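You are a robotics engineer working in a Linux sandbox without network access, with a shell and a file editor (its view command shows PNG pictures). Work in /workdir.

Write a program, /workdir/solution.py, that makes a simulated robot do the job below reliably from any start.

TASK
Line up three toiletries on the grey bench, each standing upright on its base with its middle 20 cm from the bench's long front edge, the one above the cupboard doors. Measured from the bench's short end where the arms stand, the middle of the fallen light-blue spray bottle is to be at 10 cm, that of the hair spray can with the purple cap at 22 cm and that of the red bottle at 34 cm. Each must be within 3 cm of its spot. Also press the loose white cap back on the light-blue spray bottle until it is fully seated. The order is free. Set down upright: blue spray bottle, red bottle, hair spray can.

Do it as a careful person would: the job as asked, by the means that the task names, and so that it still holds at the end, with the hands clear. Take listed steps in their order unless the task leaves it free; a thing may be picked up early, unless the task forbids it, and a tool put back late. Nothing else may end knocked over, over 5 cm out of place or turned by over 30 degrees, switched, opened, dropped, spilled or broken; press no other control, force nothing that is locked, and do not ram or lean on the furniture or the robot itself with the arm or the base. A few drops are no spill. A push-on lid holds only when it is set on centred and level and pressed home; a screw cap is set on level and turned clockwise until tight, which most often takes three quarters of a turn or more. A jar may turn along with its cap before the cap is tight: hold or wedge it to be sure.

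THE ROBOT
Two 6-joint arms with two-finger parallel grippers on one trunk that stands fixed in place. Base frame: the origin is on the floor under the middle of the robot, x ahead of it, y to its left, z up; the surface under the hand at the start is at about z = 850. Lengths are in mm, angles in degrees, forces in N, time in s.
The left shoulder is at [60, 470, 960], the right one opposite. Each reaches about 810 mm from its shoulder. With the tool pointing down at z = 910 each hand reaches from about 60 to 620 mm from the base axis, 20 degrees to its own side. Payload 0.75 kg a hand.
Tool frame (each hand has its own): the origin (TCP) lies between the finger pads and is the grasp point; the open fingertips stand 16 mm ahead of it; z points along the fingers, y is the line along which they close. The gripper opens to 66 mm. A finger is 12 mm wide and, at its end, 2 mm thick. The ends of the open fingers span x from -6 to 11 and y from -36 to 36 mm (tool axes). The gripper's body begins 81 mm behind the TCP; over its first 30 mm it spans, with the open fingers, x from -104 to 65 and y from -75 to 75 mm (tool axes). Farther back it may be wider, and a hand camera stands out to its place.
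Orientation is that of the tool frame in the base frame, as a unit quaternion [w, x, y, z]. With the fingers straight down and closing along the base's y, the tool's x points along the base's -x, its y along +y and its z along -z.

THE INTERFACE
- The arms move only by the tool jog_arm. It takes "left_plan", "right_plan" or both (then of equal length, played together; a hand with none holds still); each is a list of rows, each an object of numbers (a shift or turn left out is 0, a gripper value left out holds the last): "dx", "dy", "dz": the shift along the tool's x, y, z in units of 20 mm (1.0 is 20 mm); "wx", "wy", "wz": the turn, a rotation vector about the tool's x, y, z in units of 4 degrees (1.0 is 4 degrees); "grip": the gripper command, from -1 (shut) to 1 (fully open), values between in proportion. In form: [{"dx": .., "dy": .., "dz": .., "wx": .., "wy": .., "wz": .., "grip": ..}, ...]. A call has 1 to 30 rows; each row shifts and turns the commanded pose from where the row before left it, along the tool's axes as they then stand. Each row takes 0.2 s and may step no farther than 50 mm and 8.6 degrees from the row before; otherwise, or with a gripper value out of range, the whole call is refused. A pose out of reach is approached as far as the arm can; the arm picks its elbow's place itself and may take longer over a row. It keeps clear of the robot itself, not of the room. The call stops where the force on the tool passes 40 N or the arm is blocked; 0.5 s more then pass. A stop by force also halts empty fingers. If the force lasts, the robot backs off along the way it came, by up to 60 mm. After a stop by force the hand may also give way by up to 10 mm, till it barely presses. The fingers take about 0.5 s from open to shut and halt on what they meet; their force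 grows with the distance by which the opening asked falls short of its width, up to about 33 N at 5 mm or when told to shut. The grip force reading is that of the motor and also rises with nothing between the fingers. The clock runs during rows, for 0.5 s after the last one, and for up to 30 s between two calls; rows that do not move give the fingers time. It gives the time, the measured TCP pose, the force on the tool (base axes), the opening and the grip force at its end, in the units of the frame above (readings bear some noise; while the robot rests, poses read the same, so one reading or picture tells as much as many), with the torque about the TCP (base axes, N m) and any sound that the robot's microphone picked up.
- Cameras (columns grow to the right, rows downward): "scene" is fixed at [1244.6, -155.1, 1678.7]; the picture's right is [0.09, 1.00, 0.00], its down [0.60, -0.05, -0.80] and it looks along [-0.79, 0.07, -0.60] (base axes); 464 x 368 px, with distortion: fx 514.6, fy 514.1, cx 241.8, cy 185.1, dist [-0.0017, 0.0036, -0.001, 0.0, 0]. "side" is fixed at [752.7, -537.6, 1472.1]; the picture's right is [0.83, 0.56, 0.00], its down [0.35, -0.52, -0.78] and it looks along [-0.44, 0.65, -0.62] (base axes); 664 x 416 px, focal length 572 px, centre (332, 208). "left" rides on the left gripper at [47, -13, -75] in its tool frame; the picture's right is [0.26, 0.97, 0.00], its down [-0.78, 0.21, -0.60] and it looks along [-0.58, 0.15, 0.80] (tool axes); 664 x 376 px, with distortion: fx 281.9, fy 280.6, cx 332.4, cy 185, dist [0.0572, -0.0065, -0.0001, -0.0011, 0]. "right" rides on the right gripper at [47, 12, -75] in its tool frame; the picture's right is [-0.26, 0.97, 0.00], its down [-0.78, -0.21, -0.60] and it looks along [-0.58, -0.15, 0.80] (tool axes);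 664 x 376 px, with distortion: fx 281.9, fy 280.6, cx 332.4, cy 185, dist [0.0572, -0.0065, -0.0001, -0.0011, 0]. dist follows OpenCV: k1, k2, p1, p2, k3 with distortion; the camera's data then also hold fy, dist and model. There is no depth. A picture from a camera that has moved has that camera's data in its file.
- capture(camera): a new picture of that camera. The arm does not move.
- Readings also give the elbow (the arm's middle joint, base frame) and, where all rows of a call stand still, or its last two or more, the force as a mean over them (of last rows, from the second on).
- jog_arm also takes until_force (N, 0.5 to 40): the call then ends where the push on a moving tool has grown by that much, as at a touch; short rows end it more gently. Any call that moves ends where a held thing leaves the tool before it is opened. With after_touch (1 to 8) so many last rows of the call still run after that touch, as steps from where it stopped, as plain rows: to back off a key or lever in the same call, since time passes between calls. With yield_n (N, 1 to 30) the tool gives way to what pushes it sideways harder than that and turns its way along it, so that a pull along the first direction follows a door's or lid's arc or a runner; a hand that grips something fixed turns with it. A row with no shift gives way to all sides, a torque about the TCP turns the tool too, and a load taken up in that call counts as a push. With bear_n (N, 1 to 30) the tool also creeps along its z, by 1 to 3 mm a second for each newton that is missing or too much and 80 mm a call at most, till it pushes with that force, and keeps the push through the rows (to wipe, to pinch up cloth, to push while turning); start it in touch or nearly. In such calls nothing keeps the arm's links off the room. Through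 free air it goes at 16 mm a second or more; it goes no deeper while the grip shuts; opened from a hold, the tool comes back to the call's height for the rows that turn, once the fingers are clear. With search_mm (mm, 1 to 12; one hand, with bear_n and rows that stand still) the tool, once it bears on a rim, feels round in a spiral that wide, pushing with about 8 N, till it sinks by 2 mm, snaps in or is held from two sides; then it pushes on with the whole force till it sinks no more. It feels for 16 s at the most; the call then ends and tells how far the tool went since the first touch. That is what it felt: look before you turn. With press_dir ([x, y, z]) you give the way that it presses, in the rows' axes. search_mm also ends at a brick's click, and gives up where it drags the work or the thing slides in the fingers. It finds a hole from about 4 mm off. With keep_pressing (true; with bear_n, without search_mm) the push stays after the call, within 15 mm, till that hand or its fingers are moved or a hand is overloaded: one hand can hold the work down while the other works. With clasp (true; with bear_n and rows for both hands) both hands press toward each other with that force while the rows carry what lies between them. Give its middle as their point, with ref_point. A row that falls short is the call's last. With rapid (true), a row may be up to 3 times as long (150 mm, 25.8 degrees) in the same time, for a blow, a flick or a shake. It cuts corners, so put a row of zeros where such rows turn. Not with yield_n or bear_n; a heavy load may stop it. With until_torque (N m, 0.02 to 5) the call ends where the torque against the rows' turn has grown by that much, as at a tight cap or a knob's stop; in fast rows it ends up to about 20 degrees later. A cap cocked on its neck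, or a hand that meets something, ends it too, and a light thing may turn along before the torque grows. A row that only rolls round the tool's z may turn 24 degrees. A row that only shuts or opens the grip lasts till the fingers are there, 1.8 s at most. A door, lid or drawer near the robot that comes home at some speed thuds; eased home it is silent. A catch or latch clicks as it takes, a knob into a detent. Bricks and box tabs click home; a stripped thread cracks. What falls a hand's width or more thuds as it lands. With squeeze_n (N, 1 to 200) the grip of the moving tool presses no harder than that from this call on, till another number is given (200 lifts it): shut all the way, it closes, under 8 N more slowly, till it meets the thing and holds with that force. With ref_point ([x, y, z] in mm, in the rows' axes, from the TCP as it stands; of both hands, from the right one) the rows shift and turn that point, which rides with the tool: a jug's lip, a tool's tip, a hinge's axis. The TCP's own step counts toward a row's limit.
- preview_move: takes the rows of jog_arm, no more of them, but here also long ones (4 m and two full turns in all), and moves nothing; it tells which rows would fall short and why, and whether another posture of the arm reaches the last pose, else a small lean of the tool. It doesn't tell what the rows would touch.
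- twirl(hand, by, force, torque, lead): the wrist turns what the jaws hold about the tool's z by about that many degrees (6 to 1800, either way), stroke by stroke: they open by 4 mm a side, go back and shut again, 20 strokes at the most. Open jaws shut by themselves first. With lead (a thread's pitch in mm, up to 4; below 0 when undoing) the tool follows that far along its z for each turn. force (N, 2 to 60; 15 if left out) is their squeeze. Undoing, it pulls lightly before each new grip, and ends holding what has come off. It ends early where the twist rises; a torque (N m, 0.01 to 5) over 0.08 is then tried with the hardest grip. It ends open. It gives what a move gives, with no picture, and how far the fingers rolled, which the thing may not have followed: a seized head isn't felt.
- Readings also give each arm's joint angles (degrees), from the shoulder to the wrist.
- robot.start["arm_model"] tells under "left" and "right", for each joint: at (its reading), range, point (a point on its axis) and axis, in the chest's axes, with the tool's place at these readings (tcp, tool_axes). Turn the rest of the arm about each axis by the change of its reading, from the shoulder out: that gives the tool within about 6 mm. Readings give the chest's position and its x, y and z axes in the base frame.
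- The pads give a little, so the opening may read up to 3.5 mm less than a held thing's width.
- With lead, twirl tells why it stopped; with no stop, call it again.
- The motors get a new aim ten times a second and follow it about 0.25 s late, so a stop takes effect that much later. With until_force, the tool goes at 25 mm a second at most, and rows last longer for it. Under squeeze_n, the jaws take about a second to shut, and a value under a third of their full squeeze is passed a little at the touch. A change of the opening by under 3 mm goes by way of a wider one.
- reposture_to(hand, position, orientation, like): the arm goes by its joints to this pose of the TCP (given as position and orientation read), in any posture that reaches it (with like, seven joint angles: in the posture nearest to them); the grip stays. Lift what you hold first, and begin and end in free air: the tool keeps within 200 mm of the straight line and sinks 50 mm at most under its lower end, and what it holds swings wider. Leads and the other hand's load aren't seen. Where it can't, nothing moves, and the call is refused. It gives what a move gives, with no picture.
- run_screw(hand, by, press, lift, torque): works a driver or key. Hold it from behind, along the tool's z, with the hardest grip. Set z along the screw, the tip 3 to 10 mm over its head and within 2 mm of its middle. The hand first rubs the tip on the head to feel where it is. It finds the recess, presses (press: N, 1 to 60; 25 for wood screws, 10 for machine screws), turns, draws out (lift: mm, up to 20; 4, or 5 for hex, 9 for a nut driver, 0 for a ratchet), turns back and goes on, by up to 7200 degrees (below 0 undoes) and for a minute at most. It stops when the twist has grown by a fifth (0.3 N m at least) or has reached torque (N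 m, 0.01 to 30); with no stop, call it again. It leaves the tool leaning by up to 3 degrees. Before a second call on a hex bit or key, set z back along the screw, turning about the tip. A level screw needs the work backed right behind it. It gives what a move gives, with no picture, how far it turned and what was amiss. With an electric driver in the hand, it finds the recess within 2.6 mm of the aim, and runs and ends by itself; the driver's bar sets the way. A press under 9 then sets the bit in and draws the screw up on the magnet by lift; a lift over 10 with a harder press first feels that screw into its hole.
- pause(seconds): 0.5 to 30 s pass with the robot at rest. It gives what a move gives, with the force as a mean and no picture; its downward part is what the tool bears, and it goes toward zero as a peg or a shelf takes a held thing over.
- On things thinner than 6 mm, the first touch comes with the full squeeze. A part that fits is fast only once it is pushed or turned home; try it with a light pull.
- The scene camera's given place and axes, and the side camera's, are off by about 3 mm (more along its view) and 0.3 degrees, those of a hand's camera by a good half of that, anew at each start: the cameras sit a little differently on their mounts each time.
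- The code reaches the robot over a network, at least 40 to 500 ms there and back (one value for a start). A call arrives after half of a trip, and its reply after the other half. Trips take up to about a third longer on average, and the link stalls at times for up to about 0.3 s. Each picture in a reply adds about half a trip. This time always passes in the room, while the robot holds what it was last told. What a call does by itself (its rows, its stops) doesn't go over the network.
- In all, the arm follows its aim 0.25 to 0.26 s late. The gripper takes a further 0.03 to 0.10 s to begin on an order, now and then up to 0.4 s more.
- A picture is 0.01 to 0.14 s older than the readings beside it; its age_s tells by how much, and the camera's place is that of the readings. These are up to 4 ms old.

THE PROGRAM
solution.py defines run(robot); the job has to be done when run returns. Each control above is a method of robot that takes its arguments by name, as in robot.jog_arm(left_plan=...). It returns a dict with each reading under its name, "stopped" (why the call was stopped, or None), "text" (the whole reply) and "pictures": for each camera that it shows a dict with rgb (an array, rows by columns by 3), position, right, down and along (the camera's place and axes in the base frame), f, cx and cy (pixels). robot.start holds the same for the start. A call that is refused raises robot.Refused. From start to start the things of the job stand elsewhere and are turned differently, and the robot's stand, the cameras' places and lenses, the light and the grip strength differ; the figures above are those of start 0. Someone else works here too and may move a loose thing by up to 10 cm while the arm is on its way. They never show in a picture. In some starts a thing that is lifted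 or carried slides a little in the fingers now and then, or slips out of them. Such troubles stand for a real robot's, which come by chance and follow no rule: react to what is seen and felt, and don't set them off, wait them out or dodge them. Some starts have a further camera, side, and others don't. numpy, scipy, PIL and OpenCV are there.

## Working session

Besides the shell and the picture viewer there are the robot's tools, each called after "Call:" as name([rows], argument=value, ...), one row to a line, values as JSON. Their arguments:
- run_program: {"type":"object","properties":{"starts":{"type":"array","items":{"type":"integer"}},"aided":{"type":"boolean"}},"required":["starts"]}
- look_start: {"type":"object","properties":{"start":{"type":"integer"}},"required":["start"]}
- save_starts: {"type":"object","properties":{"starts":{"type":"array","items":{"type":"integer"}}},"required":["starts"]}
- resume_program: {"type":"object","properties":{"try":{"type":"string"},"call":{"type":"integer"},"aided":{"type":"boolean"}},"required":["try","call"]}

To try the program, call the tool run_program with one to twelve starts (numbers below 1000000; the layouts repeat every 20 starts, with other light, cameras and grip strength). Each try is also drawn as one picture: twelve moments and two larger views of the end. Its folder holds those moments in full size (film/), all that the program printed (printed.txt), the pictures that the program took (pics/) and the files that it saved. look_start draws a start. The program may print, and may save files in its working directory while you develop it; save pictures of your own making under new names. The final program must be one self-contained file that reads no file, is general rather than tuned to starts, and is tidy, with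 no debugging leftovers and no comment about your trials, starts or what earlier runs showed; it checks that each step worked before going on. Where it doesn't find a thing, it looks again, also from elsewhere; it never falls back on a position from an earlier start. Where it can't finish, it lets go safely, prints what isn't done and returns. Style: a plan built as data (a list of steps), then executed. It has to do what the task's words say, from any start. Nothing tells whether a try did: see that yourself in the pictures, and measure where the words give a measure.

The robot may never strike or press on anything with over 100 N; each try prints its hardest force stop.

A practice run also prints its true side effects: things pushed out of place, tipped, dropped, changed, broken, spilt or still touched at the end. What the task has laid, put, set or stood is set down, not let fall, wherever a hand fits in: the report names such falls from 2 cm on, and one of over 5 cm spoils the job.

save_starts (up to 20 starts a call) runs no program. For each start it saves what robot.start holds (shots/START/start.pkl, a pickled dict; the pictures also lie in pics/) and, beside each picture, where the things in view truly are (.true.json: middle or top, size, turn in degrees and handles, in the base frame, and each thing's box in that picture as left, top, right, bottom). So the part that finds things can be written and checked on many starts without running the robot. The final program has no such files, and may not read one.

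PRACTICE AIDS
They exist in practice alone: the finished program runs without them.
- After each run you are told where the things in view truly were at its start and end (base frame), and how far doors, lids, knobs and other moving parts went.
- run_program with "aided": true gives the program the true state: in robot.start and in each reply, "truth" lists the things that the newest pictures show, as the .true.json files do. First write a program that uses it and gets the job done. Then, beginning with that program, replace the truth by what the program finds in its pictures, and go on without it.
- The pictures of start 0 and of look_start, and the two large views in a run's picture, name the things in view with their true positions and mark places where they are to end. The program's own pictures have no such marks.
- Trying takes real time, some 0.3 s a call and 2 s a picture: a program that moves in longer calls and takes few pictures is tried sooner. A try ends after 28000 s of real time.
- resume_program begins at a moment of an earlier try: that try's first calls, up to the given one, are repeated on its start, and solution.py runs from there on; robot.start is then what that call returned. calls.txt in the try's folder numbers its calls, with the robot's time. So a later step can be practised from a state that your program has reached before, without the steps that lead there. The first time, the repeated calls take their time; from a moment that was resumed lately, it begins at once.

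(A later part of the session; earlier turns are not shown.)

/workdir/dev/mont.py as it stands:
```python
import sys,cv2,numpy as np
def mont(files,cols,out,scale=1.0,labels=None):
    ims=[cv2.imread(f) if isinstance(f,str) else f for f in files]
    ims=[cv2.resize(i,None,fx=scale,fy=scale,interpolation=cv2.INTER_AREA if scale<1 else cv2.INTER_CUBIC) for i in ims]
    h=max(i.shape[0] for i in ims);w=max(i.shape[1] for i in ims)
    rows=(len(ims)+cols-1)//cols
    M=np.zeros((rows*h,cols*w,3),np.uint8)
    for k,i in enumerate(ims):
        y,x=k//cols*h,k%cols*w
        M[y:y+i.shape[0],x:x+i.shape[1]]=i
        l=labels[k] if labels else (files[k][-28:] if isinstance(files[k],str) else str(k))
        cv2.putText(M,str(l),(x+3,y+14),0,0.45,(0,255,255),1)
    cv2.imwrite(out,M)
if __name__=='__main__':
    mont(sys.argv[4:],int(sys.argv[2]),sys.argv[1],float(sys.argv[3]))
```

```bash
cd /workdir && wc -l dev/*.py && cat dev/p1_geom.py
```

```text
   19 dev/e1.py
   25 dev/e2.py
   90 dev/kin0.py
  794 dev/lib.py
   15 dev/mont.py
  210 dev/p1_geom.py
  137 dev/p2_shapes.py
  447 dev/p3_vision.py
   30 dev/rect.py
   12 dev/summ.py
   14 dev/t.py
   12 dev/t_bench.py
   27 dev/t_hand.py
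   34 dev/t_resid.py
   14 dev/t_search.py
   34 dev/util.py
 1914 total
"""Line up three toiletries on the bench and press the cap back on the spray bottle.

Things are found by fitting outline models to the pictures. Grasps and paths are chosen
against a collision model, and every grasp is aimed with the hand's own camera.
Lengths are in mm, angles in degrees, poses are 4 x 4 matrices in the base frame.
"""
import math
from collections import namedtuple

import cv2
import numpy as np
from scipy.spatial import ConvexHull
from scipy.spatial.transform import Rotation

BENCH_Z = 850.0
UP = np.array([0.0, 0.0, 1.0])


# ---------------------------------------------------------------- geometry

def unit(v):
    return v / np.maximum(np.linalg.norm(v, axis=-1, keepdims=True), 1e-9)


def wrap(angle):
    return (angle + 180.0) % 360.0 - 180.0


def ramp(x, zero, one):
    return np.clip((x - zero) / (one - zero), 0.0, 1.0)


def rotation(vector):
    return Rotation.from_rotvec(np.radians(vector)).as_matrix()


def rotation_vector(matrix):
    return np.degrees(Rotation.from_matrix(matrix).as_rotvec())


def about_y(angle):
    c, s = math.cos(math.radians(angle)), math.sin(math.radians(angle))
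    return np.array([[c, 0.0, s], [0.0, 1.0, 0.0], [-s, 0.0, c]])


def about_z(angle):
    c, s = math.cos(math.radians(angle)), math.sin(math.radians(angle))
    return np.array([[c, -s, 0.0], [s, c, 0.0], [0.0, 0.0, 1.0]])


def turn_between(a, b):
    """The shortest rotation that takes the unit vector a to the unit vector b."""
    axis = np.cross(a, b)
    return rotation(unit(axis) * math.degrees(math.atan2(np.linalg.norm(axis), a @ b)))


def angle_between(a, b):
    return math.degrees(math.acos(np.clip(a @ b, -1.0, 1.0)))


def heading(v):
    return math.degrees(math.atan2(v[1], v[0]))


def make_pose(matrix, position):
    pose = np.eye(4)
    pose[:3, :3], pose[:3, 3] = matrix, position
    return pose


def inverse(pose):
    return make_pose(pose[:3, :3].T, -pose[:3, :3].T @ pose[:3, 3])


def apply(pose, points):
    return np.asarray(points, float) @ pose[:3, :3].T + pose[:3, 3]


def shifted(pose, shift):
    return make_pose(pose[:3, :3], pose[:3, 3] + shift)


def turned(pose, matrix, pivot):
    return make_pose(matrix @ pose[:3, :3], pivot + matrix @ (pose[:3, 3] - pivot))


def gap(a, b):
    """Distance and angle from one pose to another."""
    cosine = (np.sum(a[:3, :3] * b[:3, :3]) - 1.0) / 2.0
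    return np.linalg.norm(a[:3, 3] - b[:3, 3]), math.degrees(math.acos(np.clip(cosine, -1.0, 1.0)))


def straight_line(a, b, step_mm, step_deg):
    """Poses from a (left out) to b."""
    distance, angle = gap(a, b)
    count = max(1, math.ceil(max(distance / step_mm, angle / step_deg)))
    turn = rotation_vector(a[:3, :3].T @ b[:3, :3])
    return [make_pose(a[:3, :3] @ rotation(t * turn), (1 - t) * a[:3, 3] + t * b[:3, 3])
            for t in np.arange(1, count + 1) / count]


def aim(yaw, pitch):
    """Tool axes: fingers toward yaw, pitched down by pitch, closing level, camera underneath."""
    return about_z(yaw) @ about_y(90.0 + pitch)


# ---------------------------------------------------------------- the robot's body

class Hull:
    """A convex part, kept as its planes and as points along its edges."""

    def __init__(self, near, far, spacing=18.0):
        """near and far are rectangles (x0, x1, y0, y1, z)."""
        rings = [np.array([(x0, y0, z), (x1, y0, z), (x1, y1, z), (x0, y1, z)], float)
                 for x0, x1, y0, y1, z in (near, far)]
        self.planes = ConvexHull(np.vstack(rings)).equations
        edges = list(zip(*rings)) + [(r[i], r[i - 1]) for r in rings for i in range(4)]
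        points = [np.linspace(a, b, 2 + int(np.linalg.norm(a - b) / spacing)) for a, b in edges]
        self.points = np.unique(np.vstack(points).round(2), axis=0)

    def hides(self, eye, points, margin):
        """Which of the rays from the eye to the points (own axes) pass through the part."""
        start = self.planes[:, :3] @ eye + self.planes[:, 3] - margin
        slope = (points - eye) @ self.planes[:, :3].T
        with np.errstate(divide="ignore", invalid="ignore"):
            crossing = -start / slope
        enter = np.where(slope < 0, crossing, 0.0).max(axis=1)
        leave = np.where(slope >= 0, crossing, 1.0).min(axis=1)
        return (np.maximum(enter, 0.0) < np.minimum(leave, 1.0))


def box(x0, x1, y0, y1, z0, z1, spacing=18.0):
    return Hull((x0, x1, y0, y1, z0), (x0, x1, y0, y1, z1), spacing)


FULL_OPENING = 66.0
FINGER = [Hull((-6, 7, 0, 2, 16), (-23, 34, 0, 25, -52), 12.0), box(-23, 30, 0, 25, -81, -52)]
HAND = [box(-24, 24, -78, 78, -107, -81), box(-32, 24, -24, 24, -150, -107),
        box(-105, -32, -23, 23, -143, -99), box(-42, 30, -34, 34, -228, -150)]
HAND_CAMERA = box(24, 65, -22, 22, -94, -72)
FOREARM = box(-26, 26, -34, 34, -20, 300, 30.0)
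UPPER_ARM = box(-25, 70, -34, 34, 60, 325, 40.0)
LINK_POINTS = np.vstack([part.points for part in HAND + [HAND_CAMERA]])
FINGER_POINTS = np.vstack([part.points for part in FINGER])


class Kinematics:
    """Closed-form model of one six-joint arm with a spherical wrist."""

    ELBOW = np.array([60.0, 0.0, 300.0])
    FOREARM = 300.0
    TOOL = 200.0
    MOVING = [0, 1, 3, 4, 5, 6]

    def __init__(self, model, chest):
        self.shoulder = np.array(chest) + model["point"][1]
        self.sign = math.copysign(1.0, model["axis"][0][2])
        self.limits = np.array(model["range"])[self.MOVING]

    def frames(self, q):
        """Poses of the upper arm, the forearm and the tool."""
        upper = about_z(self.sign * q[0]) @ about_y(q[1])
        fore = upper @ about_y(q[2]) @ about_z(self.sign * q[3])
        tool = fore @ about_y(q[4]) @ about_z(self.sign * q[5])
        elbow = self.shoulder + upper @ self.ELBOW
        tcp = elbow + self.FOREARM * fore[:, 2] + self.TOOL * tool[:, 2]
        return make_pose(upper, self.shoulder), make_pose(fore, elbow), make_pose(tool, tcp)

    def tool(self, q):
        return self.frames(q)[2]

    def spare_reach(self, pose):
        wrist = pose[:3, 3] - self.TOOL * pose[:3, 2] - self.shoulder
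        return np.linalg.norm(self.ELBOW) + self.FOREARM - np.linalg.norm(wrist)

    def postures(self, pose, margin=3.0):
        """The joint angles that give this tool pose: none, one or two sets."""
        wrist = pose[:3, 3] - self.TOOL * pose[:3, 2] - self.shoulder
        a, b, d = np.linalg.norm(self.ELBOW), self.FOREARM, np.linalg.norm(wrist)
        if not 100.0 < d < a + b - 0.5:
            return []
        offset = math.degrees(math.atan2(self.ELBOW[0], self.ELBOW[2]))
        waist = heading(wrist)
        lean = angle_between(wrist / d, UP) - math.degrees(math.acos((a * a + d * d - b * b) / (2 * a * d)))
        bend = 180.0 - math.degrees(math.acos((a * a + b * b - d * d) / (2 * a * b)))
        m = (about_z(waist) @ about_y(lean + bend)).T @ pose[:3, :3]
        roll, pitch, spin = heading(m[:, 2]), angle_between(m[:, 2], UP), heading((-m[2, 0], m[2, 1]))
        found = [np.array([self.sign * waist, lean - offset, bend + offset, wrap(self.sign * roll + flip),
                           -pitch if flip else pitch, wrap(self.sign * spin + flip)]) for flip in (0, 180)]
        return [q for q in found
                if np.all(q > self.limits[:, 0] + margin) and np.all(q < self.limits[:, 1] - margin)]

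    def nearest_posture(self, pose, q, margin=3.0):
        return min(self.postures(pose, margin), key=lambda other: np.abs(other - q).sum(), default=None)

    def parts(self, q, opening):
        """(pose, hull) of each convex part; the hand camera is left out."""
        upper, fore, tool = self.frames(q)
        sides = [tool @ make_pose(np.diag([1.0, s, 1.0]), (0.0, s * opening / 2, 0.0)) for s in (1, -1)]
        return ([(upper, UPPER_ARM), (fore, FOREARM)] + [(tool, part) for part in HAND]
                + [(side, part) for side in sides for part in FINGER])

    def points(self, q, opening):
        """Points on the arm's surface: those of the links, and those of the fingers."""
        upper, fore, tool = self.frames(q)
        finger = FINGER_POINTS + (0.0, opening / 2, 0.0)
        links = [apply(upper, UPPER_ARM.points), apply(fore, FOREARM.points), apply(tool, LINK_POINTS)]
        return np.vstack(links), apply(tool, np.vstack([finger, finger * (1, -1, 1)]))
```

```bash
cd /workdir && cat dev/p2_shapes.py && cat dev/util.py
```

```text
# ---------------------------------------------------------------- the things

class Shape:
    """A stack of rounded sections along z, with the colour of each band between them."""

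    SIDES = 40

    def __init__(self, sections, power=2.0, creases=()):
        """sections: (z, half width, half depth, colour up to the next section)."""
        z, a, b, _ = zip(*sections)
        self.levels, self.wide, self.deep, self.power = np.array(z), np.array(a), np.array(b), power
        self.height, self.radius, self.thin = z[-1], max(a), max(b)
        self.round = power == 2.0
        rings, self.bands = [(0.0, 0.01, 0.01)], [sections[0][3]]
        for low, high in zip(sections, sections[1:]):
            count = math.ceil((high[0] - low[0]) / 6.0)
            rings += list(np.linspace(low[:3], high[:3], count, endpoint=False))
            self.bands += [low[3]] * count
        rings = np.array(rings + [sections[-1][:3], (z[-1], 0.01, 0.01)])
        self.bands = np.array(self.bands + [sections[-1][3]])
        around = np.linspace(0, 2 * np.pi, self.SIDES, endpoint=False)
        c, s = np.cos(around), np.sin(around)
        scale = (np.abs(c) ** power + np.abs(s) ** power) ** (-1 / power)
        grid = np.stack([np.outer(rings[:, 1], c * scale), np.outer(rings[:, 2], s * scale),
                         np.outer(rings[:, 0], np.ones(self.SIDES))], axis=-1)
        following = np.roll(grid, -1, axis=1)
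        self.centres = ((grid[:-1] + grid[1:] + following[:-1] + following[1:]) / 4).reshape(-1, 3)
        self.normals = unit(np.cross(following[:-1] - grid[1:], following[1:] - grid[:-1])).reshape(-1, 3)
        face = np.arange(len(self.centres)).reshape(-1, self.SIDES)
        self.colours = np.repeat(self.bands, self.SIDES)
        self.starts = np.vstack([grid[1:-2].reshape(-1, 3), grid[1:-1].reshape(-1, 3)])
        self.ends = np.vstack([grid[2:-1].reshape(-1, 3), following[1:-1].reshape(-1, 3)])
        self.faces = np.array([np.concatenate([face[1:-1].ravel(), face[:-1].ravel()]),
                               np.concatenate([np.roll(face, 1, axis=1)[1:-1].ravel(), face[1:].ravel()])])
        self.marked = np.isin(self.starts[:, 2], creases) & (self.starts[:, 2] == self.ends[:, 2])

    def outline(self, eye):
        """The edges that show from the eye: starts, ends, a point on the face each bounds, its colour."""
        facing = np.sum(self.normals * (eye - self.centres), axis=1) > 0
        first, second = facing[self.faces]
        shown = (first != second) | (self.marked & first & second)
        stronger = np.isin(self.colours[self.faces[0]], ("blue", "purple"))
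        face = np.where(first & (stronger | ~second), self.faces[0], self.faces[1])[shown]
        inner = self.centres[face] - np.where((first != second)[shown, None], self.normals[face], 0.0)
        return self.starts[shown], self.ends[shown], inner, self.colours[face]

    def contains(self, points, margin):
        z = points[..., 2]
        a = np.interp(z, self.levels, self.wide) + margin
        b = np.interp(z, self.levels, self.deep) + margin
        inside = np.abs(points[..., 0] / a) ** self.power + np.abs(points[..., 1] / b) ** self.power < 1
        return inside & (z > -margin) & (z < self.height + margin)

    def distance(self, points):
        """About how far the points (own axes) lie outside."""
        z = points[:, 2]
        flat = self.radius - self.thin
        side = np.hypot(np.maximum(np.abs(points[:, 0]) - flat, 0.0), points[:, 1]) - self.thin
        end = np.maximum(-z, z - self.height)
        return np.hypot(np.maximum(side, 0.0), np.maximum(end, 0.0)) + np.minimum(np.maximum(side, end), 0.0)


def turned_shape(sections, creases=()):
    return Shape([(z, r, r, colour) for z, r, colour in sections], creases=creases)


SPRAY = turned_shape([(0, 20.0, "white"), (2.5, 22.5, "white"), (7, 22.6, "blue"), (132.3, 22.6, "white"),
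                      (136.6, 20.5, "white"), (141.6, 14.0, "white"), (142, 12.2, "white"), (161, 12.2, "white"),
                      (161.8, 11.3, "none"), (162, 3.0, "none"), (166.8, 3.0, "none"), (167, 7.6, "white"),
                      (181, 7.6, "white")], creases=(7, 132.3))
CAP = turned_shape([(0, 16.3, "white"), (49, 16.4, "bright")], creases=(49,))
CAN = turned_shape([(0, 22.0, "none"), (3, 23.0, "purple"), (12, 23.2, "print"), (108, 23.2, "purple"),
                    (118, 23.2, "none"), (123, 23.4, "purple"), (160, 23.2, "purple"),
                    (163.7, 21.8, "purple"), (165.2, 18.5, "purple")], creases=(123,))
RED = Shape([(0, 22.5, 11.5, "red"), (3, 24.7, 13.8, "red"), (10, 25.7, 15.0, "red"), (30, 26.8, 15.7, "red"),
             (60, 28.5, 16.3, "red"), (100, 30.7, 16.9, "red"), (124, 30.8, 17.2, "red"), (137, 28.8, 16.9, "red"),
             (150, 24.5, 15.7, "red"), (160, 23.8, 15.3, "red"), (172, 23.5, 15.2, "red"),
             (176, 21.3, 13.4, "gloss")], power=2.9, creases=(176,))


class Thing:
    """What is believed about one thing. Its pose has the origin at its base and z along its axis."""

    def __init__(self, name, shape, colour, band):
        self.name, self.shape, self.colour, self.band = name, shape, colour, band
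        self.pose = None
        self.resting = True

    @property
    def axis(self):
        return self.pose[:3, 2]

    @property
    def upright(self):
        return self.axis[2] > 0.9

    @property
    def middle(self):
        return self.at(self.shape.height / 2)

    def at(self, height):
        return self.pose[:3, 3] + height * self.axis

    def standing(self, x, y, yaw=0.0):
        return make_pose(about_z(yaw), (x, y, BENCH_Z))

    def lying(self, x, y, yaw):
        """Flat on the bench, with its middle over x, y and its top toward yaw."""
        axes = about_z(yaw) @ about_y(90.0) @ about_z(90.0)
        return make_pose(axes, np.array([x, y, BENCH_Z + self.shape.thin]) - self.shape.height / 2 * axes[:, 2])

    def copy_at(self, pose):
        other = Thing(self.name, self.shape, self.colour, self.band)
        other.pose, other.resting = pose, self.resting
        return other

    def distance(self, points):
        return self.shape.distance(apply(inverse(self.pose), points))

    def hides(self, eye, points, margin):
        local = inverse(self.pose)
        eye, points = apply(local, eye), apply(local, points)
        rays = unit(eye - points)
        nearest = np.sum(((0, 0, self.shape.height / 2) - points) * rays, axis=1)
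        steps = nearest[:, None] + np.linspace(-0.55, 0.55, 45) * self.shape.height
        between = (steps > 2.0) & (steps < np.linalg.norm(eye - points, axis=1)[:, None])
        probes = points[:, None] + steps[..., None] * rays[:, None]
        return (self.shape.contains(probes, margin) & between).any(axis=1)


def the_things():
    return {"spray": Thing("blue spray bottle", SPRAY, "blue", (12, 128)),
            "can": Thing("hair spray can", CAN, "purple", (127, 160)),
            "red": Thing("red bottle", RED, "red", (10, 165)),
            "cap": Thing("white cap", CAP, "bright", (49, 49))}


import sys;sys.path.insert(0,'/workdir/dev')
import pickle,json,glob,time
from lib import *
from mont import mont
from rect import truth
np.set_printoptions(precision=1,suppress=True,linewidth=200)
S0=pickle.load(open('/workdir/shots/0/start.pkl','rb'))
KIN={h:Kinematics(S0['arm_model'][h],S0['chest position']) for h in('left','right')}
def rpose(r,h):
    w,x,y,z=r[h+'_orientation']; return make_pose(Rotation.from_quat([x,y,z,w]).as_matrix(),r[h+'_position'])
def parts(r): return [p for h in KIN for p in KIN[h].parts(np.array(r[h+'_joint angles'])[Kinematics.MOVING],r[h+'_opening'])]
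def mkview(r,c,pic=None): return View(pic or r['pictures'][c],parts(r),rpose(r,c) if c in KIN else None)
def draw(view,things,k=2,crop=None):
    im=cv2.resize((view.rgb[...,::-1]*255).astype(np.uint8),None,fx=k,fy=k,interpolation=cv2.INTER_CUBIC)
    for t in things:
        if t.pose is None: continue
        o=visible_outline(view,t,[x for x in things if x is not t and x.pose is not None])
        if len(o.points)<3: continue
        off,tr=find_edges(view,o,3.0)
        for p,a,b in zip(o.pixels,off,tr):
            cv2.circle(im,tuple(np.int32(np.round((p+0.5)*k-0.5))),1,(0,255,0) if b>0.15 and abs(a)<1.5 else (0,0,255),-1)
    if crop is not None:
        c=np.int32(view.project(np.array(crop[0],float))*k);w=crop[1]
        im=cv2.copyMakeBorder(im,w,w,w,w,0);c=np.clip(c,0,[im.shape[1]-2*w,im.shape[0]-2*w]);im=im[c[1]:c[1]+2*w,c[0]:c[0]+2*w]
    return im
TN={'spray':'face mist bottle','can':'hair spray can','red':'hair oil bottle','cap':'spray cap'}
def truethings(T):
    th=the_things()
    for k,t in th.items():
        d=T.get(TN[k])
        if d is None: continue
        x,y,z=d['centre']
        t.pose=t.lying(x+9.5*np.cos(np.radians(d['yaw']-90)),y,d['yaw']-90) if d['tilt']>45 else t.standing(x,y,d['yaw'])
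    return th
```

```bash
cd /workdir && cat dev/p3_vision.py
```

```text
# ---------------------------------------------------------------- pictures

class View:
    """One picture, its camera, and the parts of the robot that may hide things in it."""

    def __init__(self, picture, robot_parts, tool=None):
        self.rgb = np.asarray(picture["rgb"], np.float32)[..., :3] / 255
        self.focal = np.array([picture["f"], picture.get("fy", picture["f"])])
        self.centre = np.array([picture["cx"], picture["cy"]])
        self.distortion = np.array(picture.get("dist", np.zeros(5)), float)
        axes = np.column_stack([picture["right"], picture["down"], picture["along"]])
        self.given = make_pose(Rotation.from_matrix(axes).as_matrix(), picture["position"])
        self.expected = self.given.copy()
        self.pose = self.given.copy()
        self.robot_parts = robot_parts
        self.read_tool = tool
        self.doubt = np.array([0.3] * 3 + [3.5] * 3 if tool is None else [3.5] * 3 + [7.0] * 3)
        self.tolerance = 1.2 if tool is None else 2.0
        self.colours = self.sort_colours()

    def sort_colours(self):
        hue, saturation, value = cv2.split(cv2.cvtColor(cv2.GaussianBlur(self.rgb, (0, 0), 0.7), cv2.COLOR_RGB2HSV))

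        def tint(middle, width, least, darkest):
            return (ramp(np.abs(wrap(hue - middle)), width + 8, width) * ramp(saturation, least, least + 0.13)
                    * ramp(value, darkest, 1.6 * darkest))

        white = ramp(saturation, 0.36, 0.24) * ramp(value, 0.12, 0.22)
        purple = tint(276, 16, 0.24, 0.07)
        red = tint(6, 12, 0.5, 0.09)
        return {"red": red, "purple": purple, "blue": tint(201, 9, 0.24, 0.22), "white": white,
                "bright": white * value, "print": np.maximum(white, purple),
                "gloss": np.maximum(red, ramp(value, 0.55, 0.7))}

    @property
    def eye(self):
        return self.pose[:3, 3]

    @property
    def tool(self):
        """Where the hand that carries this camera truly is, as far as the fit tells."""
        return self.pose @ inverse(self.given) @ self.read_tool

    def project(self, points):
        """Pixels of the points; those behind the camera land far outside."""
        local = (points - self.eye) @ self.pose[:3, :3]
        depth = np.maximum(local[..., 2], 1e-3)
        x, y = np.clip(local[..., 0] / depth, -2, 2), np.clip(local[..., 1] / depth, -2, 2)
        k1, k2, p1, p2, k3 = self.distortion
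        r2 = x * x + y * y
        radial = 1 + r2 * (k1 + r2 * (k2 + r2 * k3))
        bent = np.stack([x * radial + 2 * p1 * x * y + p2 * (r2 + 2 * x * x),
                         y * radial + p1 * (r2 + 2 * y * y) + 2 * p2 * x * y], axis=-1)
        return np.where(local[..., 2:] > 10.0, bent * self.focal + self.centre, -1e4)

    def frames(self, pixels, border=2.0):
        height, width = self.rgb.shape[:2]
        return np.all((pixels > border) & (pixels < (width - 1 - border, height - 1 - border)), axis=-1)

    @staticmethod
    def sample(image, pixels):
        flat = pixels.reshape(-1, 2).astype(np.float32)
        rows = np.resize(flat, (len(flat) // 1024 + 1, 1024, 2))
        values = cv2.remap(image, rows, None, cv2.INTER_LINEAR, borderMode=cv2.BORDER_REPLICATE)
        return values.reshape((-1,) + image.shape[2:])[:len(flat)].reshape(pixels.shape[:-1] + image.shape[2:])

    def shows(self, points, things=(), skin=0.0):
        """Which points lie in the picture with neither the robot nor one of the things in front."""
        clear = self.frames(self.project(points))
        points = points + skin * unit(self.eye - points)
        for_robot = apply(self.given @ inverse(self.pose), points)
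        for pose, hull in self.robot_parts:
            local = inverse(pose)
            margin = 1.5 if self.read_tool is not None and gap(pose, self.read_tool)[0] < 40 else 6.0
            clear &= ~hull.hides(apply(local, self.given[:3, 3]), apply(local, for_robot), margin)
        for thing in things:
            clear &= ~thing.hides(self.eye, points, 1.0)
        return clear


PALE = ("white", "print", "gloss")
Outline = namedtuple("Outline", "points pixels normals lengths colours")


def visible_outline(view, thing, others):
    """Points on the thing's outline in the view, each with its outward direction in the picture."""
    starts, ends, inner, colours = thing.shape.outline(apply(inverse(thing.pose), view.eye))
    points = apply(thing.pose, (starts + ends) / 2)
    pixels = view.project(points)
    along = view.project(apply(thing.pose, ends)) - view.project(apply(thing.pose, starts))
    lengths = np.linalg.norm(along, axis=1)
    normals = unit(along[:, ::-1] * (1, -1))
    normals *= np.sign(np.sum(normals * (pixels - view.project(apply(thing.pose, inner))), axis=1))[:, None]
    keep = (colours != "none") & (lengths > 0.3) & (lengths < 200) & view.shows(points, others)
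    keep &= ~thing.hides(view.eye, points, -0.8)
    return Outline(points[keep], pixels[keep], normals[keep], lengths[keep], colours[keep])


def edge_strength(view, outline, pixels):
    """How much the picture at the pixels (outline points first) looks like that part of the outline."""
    normals = outline.normals.reshape((-1,) + (1,) * (pixels.ndim - 2) + (2,))
    along = normals[..., ::-1] * (1, -1)
    inner, outer = (sum(view.sample(view.rgb, pixels + side * normals + t * along) for t in (-1.2, 0, 1.2)) / 3
                    for side in (-1.0, 1.0))
    change = np.linalg.norm(inner - outer, axis=-1) / (0.1 + (inner + outer).mean(axis=-1) / 2)
    fitting = np.zeros(change.shape)
    for colour in set(outline.colours):
        mine = outline.colours == colour
        inside, outside = (view.sample(view.colours[colour], (pixels + side * normals)[mine]) for side in (-2.2, 2.2))
        if colour == "bright":
            fitting[mine] = ramp(inside - outside, 0.0, 0.08) * ramp(inside, 0.25, 0.4)
        elif colour in PALE:
            fitting[mine] = 0.6 * inside
        else:
            fitting[mine] = np.clip(1.5 * (inside - outside), 0.0, 1.0)
    return change, fitting * view.frames(pixels)


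def find_edges(view, outline, reach):
    """For each outline point the offset (px) to the likeliest edge, and the trust in it."""
    step = 0.5 if reach < 6 else 1.0
    offsets = np.arange(-reach - step, reach + 1.5 * step, step)
    change, fitting = edge_strength(view, outline, outline.pixels[:, None] + offsets[:, None] * outline.normals[:, None])
    before, here, after = change[:, :-2], change[:, 1:-1], change[:, 2:]
    trust = ramp(here, 0.04, 0.25) * fitting[:, 1:-1] * ((here >= before) & (here > after))
    best = np.argmax(trust * (1 + here) * np.exp(-(offsets[1:-1] / reach) ** 2), axis=1)
    at = np.arange(len(best)), best
    fine = 0.5 * (before[at] - after[at]) / np.minimum(before[at] - 2 * here[at] + after[at], -1e-6)
    return offsets[1:-1][best] + step * np.clip(fine, -0.5, 0.5), trust[at]


def support(view, thing, others):
    """The share of the visible outline that lies on an edge, and that outline's length in pixels."""
    outline = visible_outline(view, thing, others)
    if len(outline.points) < 6:
        return 0.0, 0.0
    offsets, trust = find_edges(view, outline, 3.0)
    weights = outline.lengths * np.where(np.isin(outline.colours, PALE), 0.4, 1.0)
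    hits = ramp(trust, 0.05, 0.4) * np.exp(-(offsets / view.tolerance) ** 2)
    return float(hits @ weights / weights.sum()), float(outline.lengths.sum())


def overall_support(views, thing, others):
    shares, lengths = np.array([support(view, thing, others) for view in views]).T
    weights = np.minimum(lengths, 150.0)
    return float(shares @ weights / max(weights.sum(), 40.0))


RESTING_DOUBT = np.array([0.02, 0.02, 40.0, 30.0, 30.0, 0.5])
LOOSE_DOUBT = np.array([8.0, 8.0, 8.0, 12.0, 12.0, 12.0])


def fit(views, things, others=(), reaches=(8, 6, 4, 3, 2.5), doubts=None, cameras=True):
    """Move the things, and the cameras within their doubt, until the outlines lie on the edges."""
    bodies = list(things) + list(views)
    pivots = [np.array([0, 0, t.shape.height / 2]) for t in things] + [np.zeros(3)] * len(views)
    priors = [t.pose.copy() for t in things] + [v.expected if cameras else v.pose.copy() for v in views]
    doubts = list(doubts or [RESTING_DOUBT if t.resting else LOOSE_DOUBT for t in things])
    doubts += [v.doubt if cameras else np.full(6, 1e-3) for v in views]
    stiffness = np.concatenate(doubts) ** -2.0
    for reach in reaches:
        centres = [apply(body.pose, pivot) for body, pivot in zip(bodies, pivots)]
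        rows, offsets, weights = [], [], []
        for v, view in enumerate(views, len(things)):
            for t, thing in enumerate(things):
                outline = visible_outline(view, thing, [o for o in (*things, *others) if o is not thing])
                if len(outline.points) < 6:
                    continue
                offset, trust = find_edges(view, outline, reach)
                slope = np.sum((view.project(outline.points[:, None] + 0.1 * np.eye(3)) - outline.pixels[:, None])
                               * outline.normals[:, None], axis=-1) / 0.1
                row = np.zeros((len(slope), 6 * len(bodies)))
                for index, sign in ((t, 1), (v, -1)):
                    lever = np.radians(np.cross(outline.points - centres[index], slope))
                    row[:, 6 * index:6 * index + 6] = sign * np.hstack([lever, slope])
                rows.append(row)
                offsets.append(offset)
                weights.append(trust * outline.lengths * min(0.25, 80.0 / outline.lengths.sum()))
        if not rows:
            return
        rows, offsets, weights = np.vstack(rows), np.concatenate(offsets), np.concatenate(weights)
        drift = np.concatenate([np.r_[rotation_vector(body.pose[:3, :3] @ prior[:3, :3].T), centre - apply(prior, pivot)]
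                                for body, prior, pivot, centre in zip(bodies, priors, pivots, centres)])
        step = np.zeros(len(drift))
        for scale in (reach, reach / 2, reach / 3, reach / 4, reach / 4):
            robust = weights / (1 + ((offsets - rows @ step) / scale) ** 2) ** 2 / max(1.0, reach / 4) ** 2
            step = np.linalg.solve(rows.T @ (robust[:, None] * rows) + np.diag(stiffness),
                                   rows.T @ (robust * offsets) - stiffness * drift)
        for body, centre, change in zip(bodies, centres, step.reshape(-1, 6)):
            body.pose = shifted(turned(body.pose, rotation(change[:3]), centre), change[3:])


def picture_shifts(view, things, others, span, count=1):
    """The best shifts (px) of the things' outlines over the picture, each with its score."""
    stride = max(1.5, span / 18.0)
    line = np.arange(-span, span + 0.1, stride)
    shifts = np.stack(np.meshgrid(line, line), axis=-1)
    scores = np.zeros(shifts.shape[:2])
    for thing in things:
        outline = visible_outline(view, thing, [o for o in (*things, *others) if o is not thing])
        if len(outline.points) < 6:
            continue
        outline = Outline(*(field[::math.ceil(len(outline.points) / 70)] for field in outline))
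        change, fitting = edge_strength(view, outline, outline.pixels[:, None, None] + shifts)
        scores += np.tensordot(np.minimum(outline.lengths, 8.0), ramp(change, 0.04, 0.25) * fitting, 1)
    scores = cv2.GaussianBlur(scores, (0, 0), 0.9) * np.exp(-0.4 * np.sum(shifts ** 2, axis=-1) / span ** 2)
    peaks = scores >= cv2.dilate(scores, np.ones((5, 5)))
    return shifts[peaks][np.argsort(-scores[peaks])[:count]]


def swing_camera(view, shift):
    """Turn the camera so that what it sees moves by the shift (px)."""
    turn = turn_between(unit(np.r_[shift / view.focal, 1.0]), UP)
    view.pose = view.pose @ make_pose(turn, np.zeros(3))


# ---------------------------------------------------------------- finding things

SEARCH_X, SEARCH_Y = (200.0, 800.0), (-400.0, 220.0)


def colour_scores(view, thing, origins, axes):
    """For each pose (base point and axis): the thing's colour on its band, less that beside it."""
    low, high = thing.band
    image = view.colours[thing.colour]
    on_axis = origins[:, None] + np.linspace(low, high, 6 if high > low else 1)[:, None] * axes[:, None]
    rays = unit(on_axis[:, :1] - view.eye)
    across = unit(np.cross(rays, axes[:, None]))
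    if high > low:
        inner = np.concatenate([on_axis + s * 0.6 * thing.shape.thin * across for s in (-1, 0, 1)], axis=1)
        beyond = origins[:, None] + np.array([[-28.0], [thing.shape.height + 28.0]]) * axes[:, None]
        outer = np.concatenate([on_axis + s * (thing.shape.radius + 9) * across for s in (-1, 1)] + [beyond] * 2, axis=1)
    else:
        ahead = np.cross(axes[:, None], across)
        around = np.radians(np.arange(0, 360, 40))[:, None]
        ring = np.cos(around) * across + np.sin(around) * ahead
        inner, outer = on_axis + 0.65 * thing.shape.radius * ring, on_axis + 1.45 * thing.shape.radius * ring
    inside, outside = (view.sample(image, view.project(points)) for points in (inner, outer))
    if high > low:
        scores = inside.mean(axis=1) - 0.7 * outside.mean(axis=1)
    else:
        scores = 3.0 * (inside.min(axis=1) - np.sort(outside, axis=1)[:, -3:].mean(axis=1))
    return scores * view.frames(view.project(on_axis.mean(axis=1)))


def candidate_poses(views, thing, count):
    """The likeliest ways for the thing to stand or lie on the bench, from its colour alone."""
    found = []
    for yaws, stride in (([None], 4.0), (np.arange(0, 360, 15), 8.0)):
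        x, y = (v.ravel() for v in np.meshgrid(np.arange(*SEARCH_X, stride), np.arange(*SEARCH_Y, stride)))
        scores = []
        for yaw in yaws:
            base = thing.standing(0, 0) if yaw is None else thing.lying(0, 0, yaw)
            origins = np.column_stack([x, y, np.zeros(len(x))]) + base[:3, 3]
            total = np.zeros(len(x))
            for view in views:
                spot = view.project(origins + np.mean(thing.band) * base[:3, 2])
                near = view.sample(cv2.dilate(view.colours[thing.colour], np.ones((5, 5))), spot) > 0.3
                if near.any():
                    axes = np.tile(base[:3, 2], (near.sum(), 1))
                    total[near] += np.maximum(colour_scores(view, thing, origins[near], axes), 0.0)
            scores.append(total)
        scores = np.array(scores)
        for _ in range(count):
            turn, place = np.unravel_index(np.argmax(scores), scores.shape)
            if scores[turn, place] < 0.15:
                break
            if yaws[0] is None:
                poses = [thing.standing(x[place], y[place], yaw) for yaw in ([0] if thing.shape.round else range(0, 180, 30))]
            else:
                poses = [thing.lying(x[place], y[place], yaws[turn] + flip) for flip in (0, 180)]
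            found += [(scores[turn, place], pose) for pose in poses]
            scores[:, np.hypot(x - x[place], y - y[place]) < 30] = 0.0
    best = max((score for score, _ in found), default=0.0)
    return [pose for score, pose in found if score > (0.25 if thing.colour == "bright" else 0.6) * best]


def wrong_end(views, thing, others):
    """For the spray bottle: toward 1 where the white neck shows beyond its base, 0 where at its top."""
    if thing.shape is not SPRAY:
        return 0.0
    contrast = []
    for heights in ((150, 158, 174), (-12, -20, -34)):
        neck = np.array([thing.at(height) for height in heights])
        found = []
        for view in views:
            across = 24.0 * unit(np.cross(neck - view.eye, thing.axis))
            middle, left, right = (view.sample(view.colours["bright"], view.project(neck + s * across))
                                   for s in (0, 1, -1))
            found += list((middle - np.maximum(left, right))[view.shows(neck, [thing, *others], skin=14.0)])
        contrast.append(np.mean(found) if found else 0.05)
    return float(ramp(contrast[0] - contrast[1], 0.15, -0.15))


def search(views, thing, others):
    """Look for a thing all over the bench. Gives its pose and the support for it."""
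    best = None, 0.0
    before = [view.pose.copy() for view in views]
    for pose in candidate_poses(views, thing, 4 if thing.colour == "bright" else 2):
        trial = thing.copy_at(pose)
        trial.resting = True
        fit(views, [trial], others, reaches=(7, 5, 4, 3, 2.5, 2.5))
        quality = overall_support(views, trial, others) - (0.0 if trial.upright else 0.04)
        quality -= 0.25 * wrong_end(views, trial, others)
        free = all(other.distance(np.array([trial.middle]))[0] > trial.shape.thin / 2 for other in others)
        if free and quality > best[1]:
            best = trial.pose, quality
        for view, camera in zip(views, before):
            view.pose = camera.copy()
    return best


def follow_in_hand_view(view, things, others=()):
    """Settle a hand camera's true pose on things whose places are about known; the first one counts most."""
    poses = [thing.pose.copy() for thing in things]
    doubts = [np.array([0.02, 0.02, 0.1 if t.shape.round and t.upright else 4.0, 2.5, 2.5, 0.5]) for t in things]
    view.pose = view.expected.copy()
    span = 12.0 + 10.0 * view.doubt[0]
    starts = list(picture_shifts(view, things[:1], [*things[1:], *others], span, 2)) + [np.zeros(2)]
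    if len(things) > 1:
        starts += list(picture_shifts(view, things, others, span))
    best = -1.0, view.expected.copy(), poses
    for shift in starts:
        view.pose = view.expected.copy()
        swing_camera(view, shift)
        for thing, pose in zip(things, poses):
            thing.pose = pose.copy()
        fit([view], things, others, reaches=(14, 10, 8, 6, 4, 3, 2.5), doubts=doubts)
        found = [support(view, t, [o for o in (*things, *others) if o is not t]) for t in things]
        score = sum(share * min(length, 250.0) * (1.0 if i else 3.0) for i, (share, length) in enumerate(found))
        if score > best[0]:
            best = score, view.pose.copy(), [thing.pose.copy() for thing in things]
    view.pose = best[1]
    for thing, pose in zip(things, best[2]):
        thing.pose = pose


def follow_held(views, thing, others, doubt, span):
    """Refine the pose of a held thing, with the cameras taken as they stand."""
    start, best = thing.pose.copy(), (-1.0, thing.pose.copy())
    starts = [np.zeros(3)]
    for view in views:
        scale = np.linalg.norm(thing.middle - view.eye) / view.focal[0]
        starts += [view.pose[:3, :2] @ shift * scale for shift in picture_shifts(view, [thing], others, span / scale)]
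    for shift in starts:
        thing.pose = shifted(start, shift)
        near = views[0].read_tool is not None
        fit(views, [thing], others, reaches=(16, 12, 9, 6, 4, 3, 3) if near else (6, 5, 4, 3, 2.5),
            doubts=[doubt], cameras=False)
        quality = overall_support(views, thing, others)
        if quality > best[0]:
            best = quality, thing.pose.copy()
    thing.pose = best[1]
    return best[0]


# ---------------------------------------------------------------- the bench

def first_edge(view, things, origin, outward, along, stretch):
    """Going outward from origin over the bench's plane, the first long straight edge: (distance, slant)."""
    lengthwise, across = np.arange(*stretch, 6.0), np.arange(-20.0, 380.0, 2.0)
    points = origin + lengthwise[:, None, None] * along + across[:, None] * outward
    colours = view.sample(view.rgb, view.project(points))
    shown = view.shows(points[:, ::4].reshape(-1, 3), things).reshape(len(lengthwise), -1)
    shown = cv2.erode(np.repeat(shown, 4, axis=1).astype(np.uint8), np.ones((1, 7))) > 0
    change = np.linalg.norm(np.roll(colours, 2, axis=1) - np.roll(colours, -2, axis=1), axis=-1)
    change = np.where(shown, change / (np.roll(colours, 2, axis=1).mean(axis=-1) + 0.05), np.nan)
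    best = None
    for slant in np.arange(-5.0, 5.1, 1.0):
        offsets = np.round(lengthwise * math.tan(math.radians(slant)) / 2).astype(int)
        lined = np.sort([np.roll(row, -offset) for row, offset in zip(change, offsets)], axis=0)
        counts = np.isfinite(lined).sum(axis=0)
        profile = np.where(counts >= 22, lined[(0.35 * counts).astype(int), np.arange(len(across))], 0.0)
        strong = np.flatnonzero(profile[15:-20] > 0.15) + 15
        if len(strong):
            peak = strong[0] + np.argmax(profile[strong[0]:strong[0] + 5])
            merit = profile[peak] * math.exp(-across[peak] / 6.0)
            if best is None or merit > best[0]:
                best = merit, across[peak] + 1.0, slant
    return best and best[1:]


class Bench:
    """The bench top: its front corner at the arms' end, and the other things that lie on it."""

    WORK_DEPTH = 470.0
    CELL = 4.0
    CLUTTER_HEIGHT = 35.0

    def __init__(self, corner, yaw):
        self.pose = make_pose(about_z(yaw) @ np.diag([1.0, -1.0, 1.0]), (*corner, BENCH_Z))
        self.clutter_distance = np.full((1, 1), 1e3)

    def spot(self, from_end, from_front):
        return apply(self.pose, (from_end, from_front, 0.0))

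    def measure(self, points):
        """Distances from the short end and from the front edge, and the height above the top."""
        return apply(inverse(self.pose), points)

    def find_clutter(self, views, things):
        """Mark the coloured patches in the working strip that belong to none of the known things."""
        ends, fronts = np.meshgrid(np.arange(0, 640, self.CELL), np.arange(0, self.WORK_DEPTH, self.CELL), indexing="ij")
        points = apply(self.pose, np.stack([ends, fronts, np.full(ends.shape, 15.0)], axis=-1)).reshape(-1, 3)
        seen, plain = np.zeros(len(points), bool), np.zeros(len(points), bool)
        for view in views:
            shown = view.shows(points, things)
            if shown.sum() < 500:
                continue
            colours = view.sample(cv2.GaussianBlur(view.rgb, (0, 0), 1.0), view.project(points))
            tints = colours / (colours.sum(axis=1, keepdims=True) + 0.02)
            seen |= shown
            plain |= shown & (np.linalg.norm(tints - np.median(tints[shown], axis=0), axis=1) < 0.06)
        taken = seen & ~plain & (fronts.ravel() > 25) & (ends.ravel() > 20)
        for thing in things:
            taken &= thing.distance(points) > 6.0
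        taken = cv2.morphologyEx(taken.reshape(ends.shape).astype(np.uint8), cv2.MORPH_OPEN, np.ones((4, 4)))
        self.clutter_distance = np.minimum(cv2.distanceTransform(1 - taken, cv2.DIST_L2, 5) * self.CELL, 1e3)

    def distance(self, points):
        """How far the points keep from the clutter and from the back of the bench, where tall things stand."""
        end, front, height = self.measure(points).T
        rows, columns = self.clutter_distance.shape
        beside = self.clutter_distance[np.clip(end / self.CELL, 0, rows - 1).astype(int),
                                       np.clip(front / self.CELL, 0, columns - 1).astype(int)]
        clutter = np.hypot(beside, np.maximum(height - self.CLUTTER_HEIGHT, 0.0)) + 4.0
        back = np.maximum(np.maximum(self.WORK_DEPTH + 20.0 - front, -20.0 - end), height - 280.0)
        return np.minimum(clutter, back)


def find_bench(views, things):
    """The bench from its front edge and its short end, or None if they don't show."""
    origin = np.append(np.mean([thing.middle[:2] for thing in things], axis=0), BENCH_Z)
    x, y = np.eye(3)[:2]
    fronts = [edge for edge in (first_edge(v, things, origin, y, x, (-80, 320)) for v in views) if edge]
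    if not fronts:
        return None
    fronts = np.array([edge for edge in fronts if edge[0] > np.median(fronts, axis=0)[0] - 8])
    front, yaw = np.median(fronts, axis=0)
    ends = [edge for edge in (first_edge(v, things, origin, -x, y, (front - 380, front - 10)) for v in views) if edge]
    if not ends:
        return None
    ends = np.array([edge for edge in ends if edge[0] > np.median(ends, axis=0)[0] - 8])
    yaw = (yaw + np.median(ends[:, 1])) / 2
    return Bench((origin + about_z(yaw) @ (-np.median(ends[:, 0]), front, 0.0))[:2], yaw)
```

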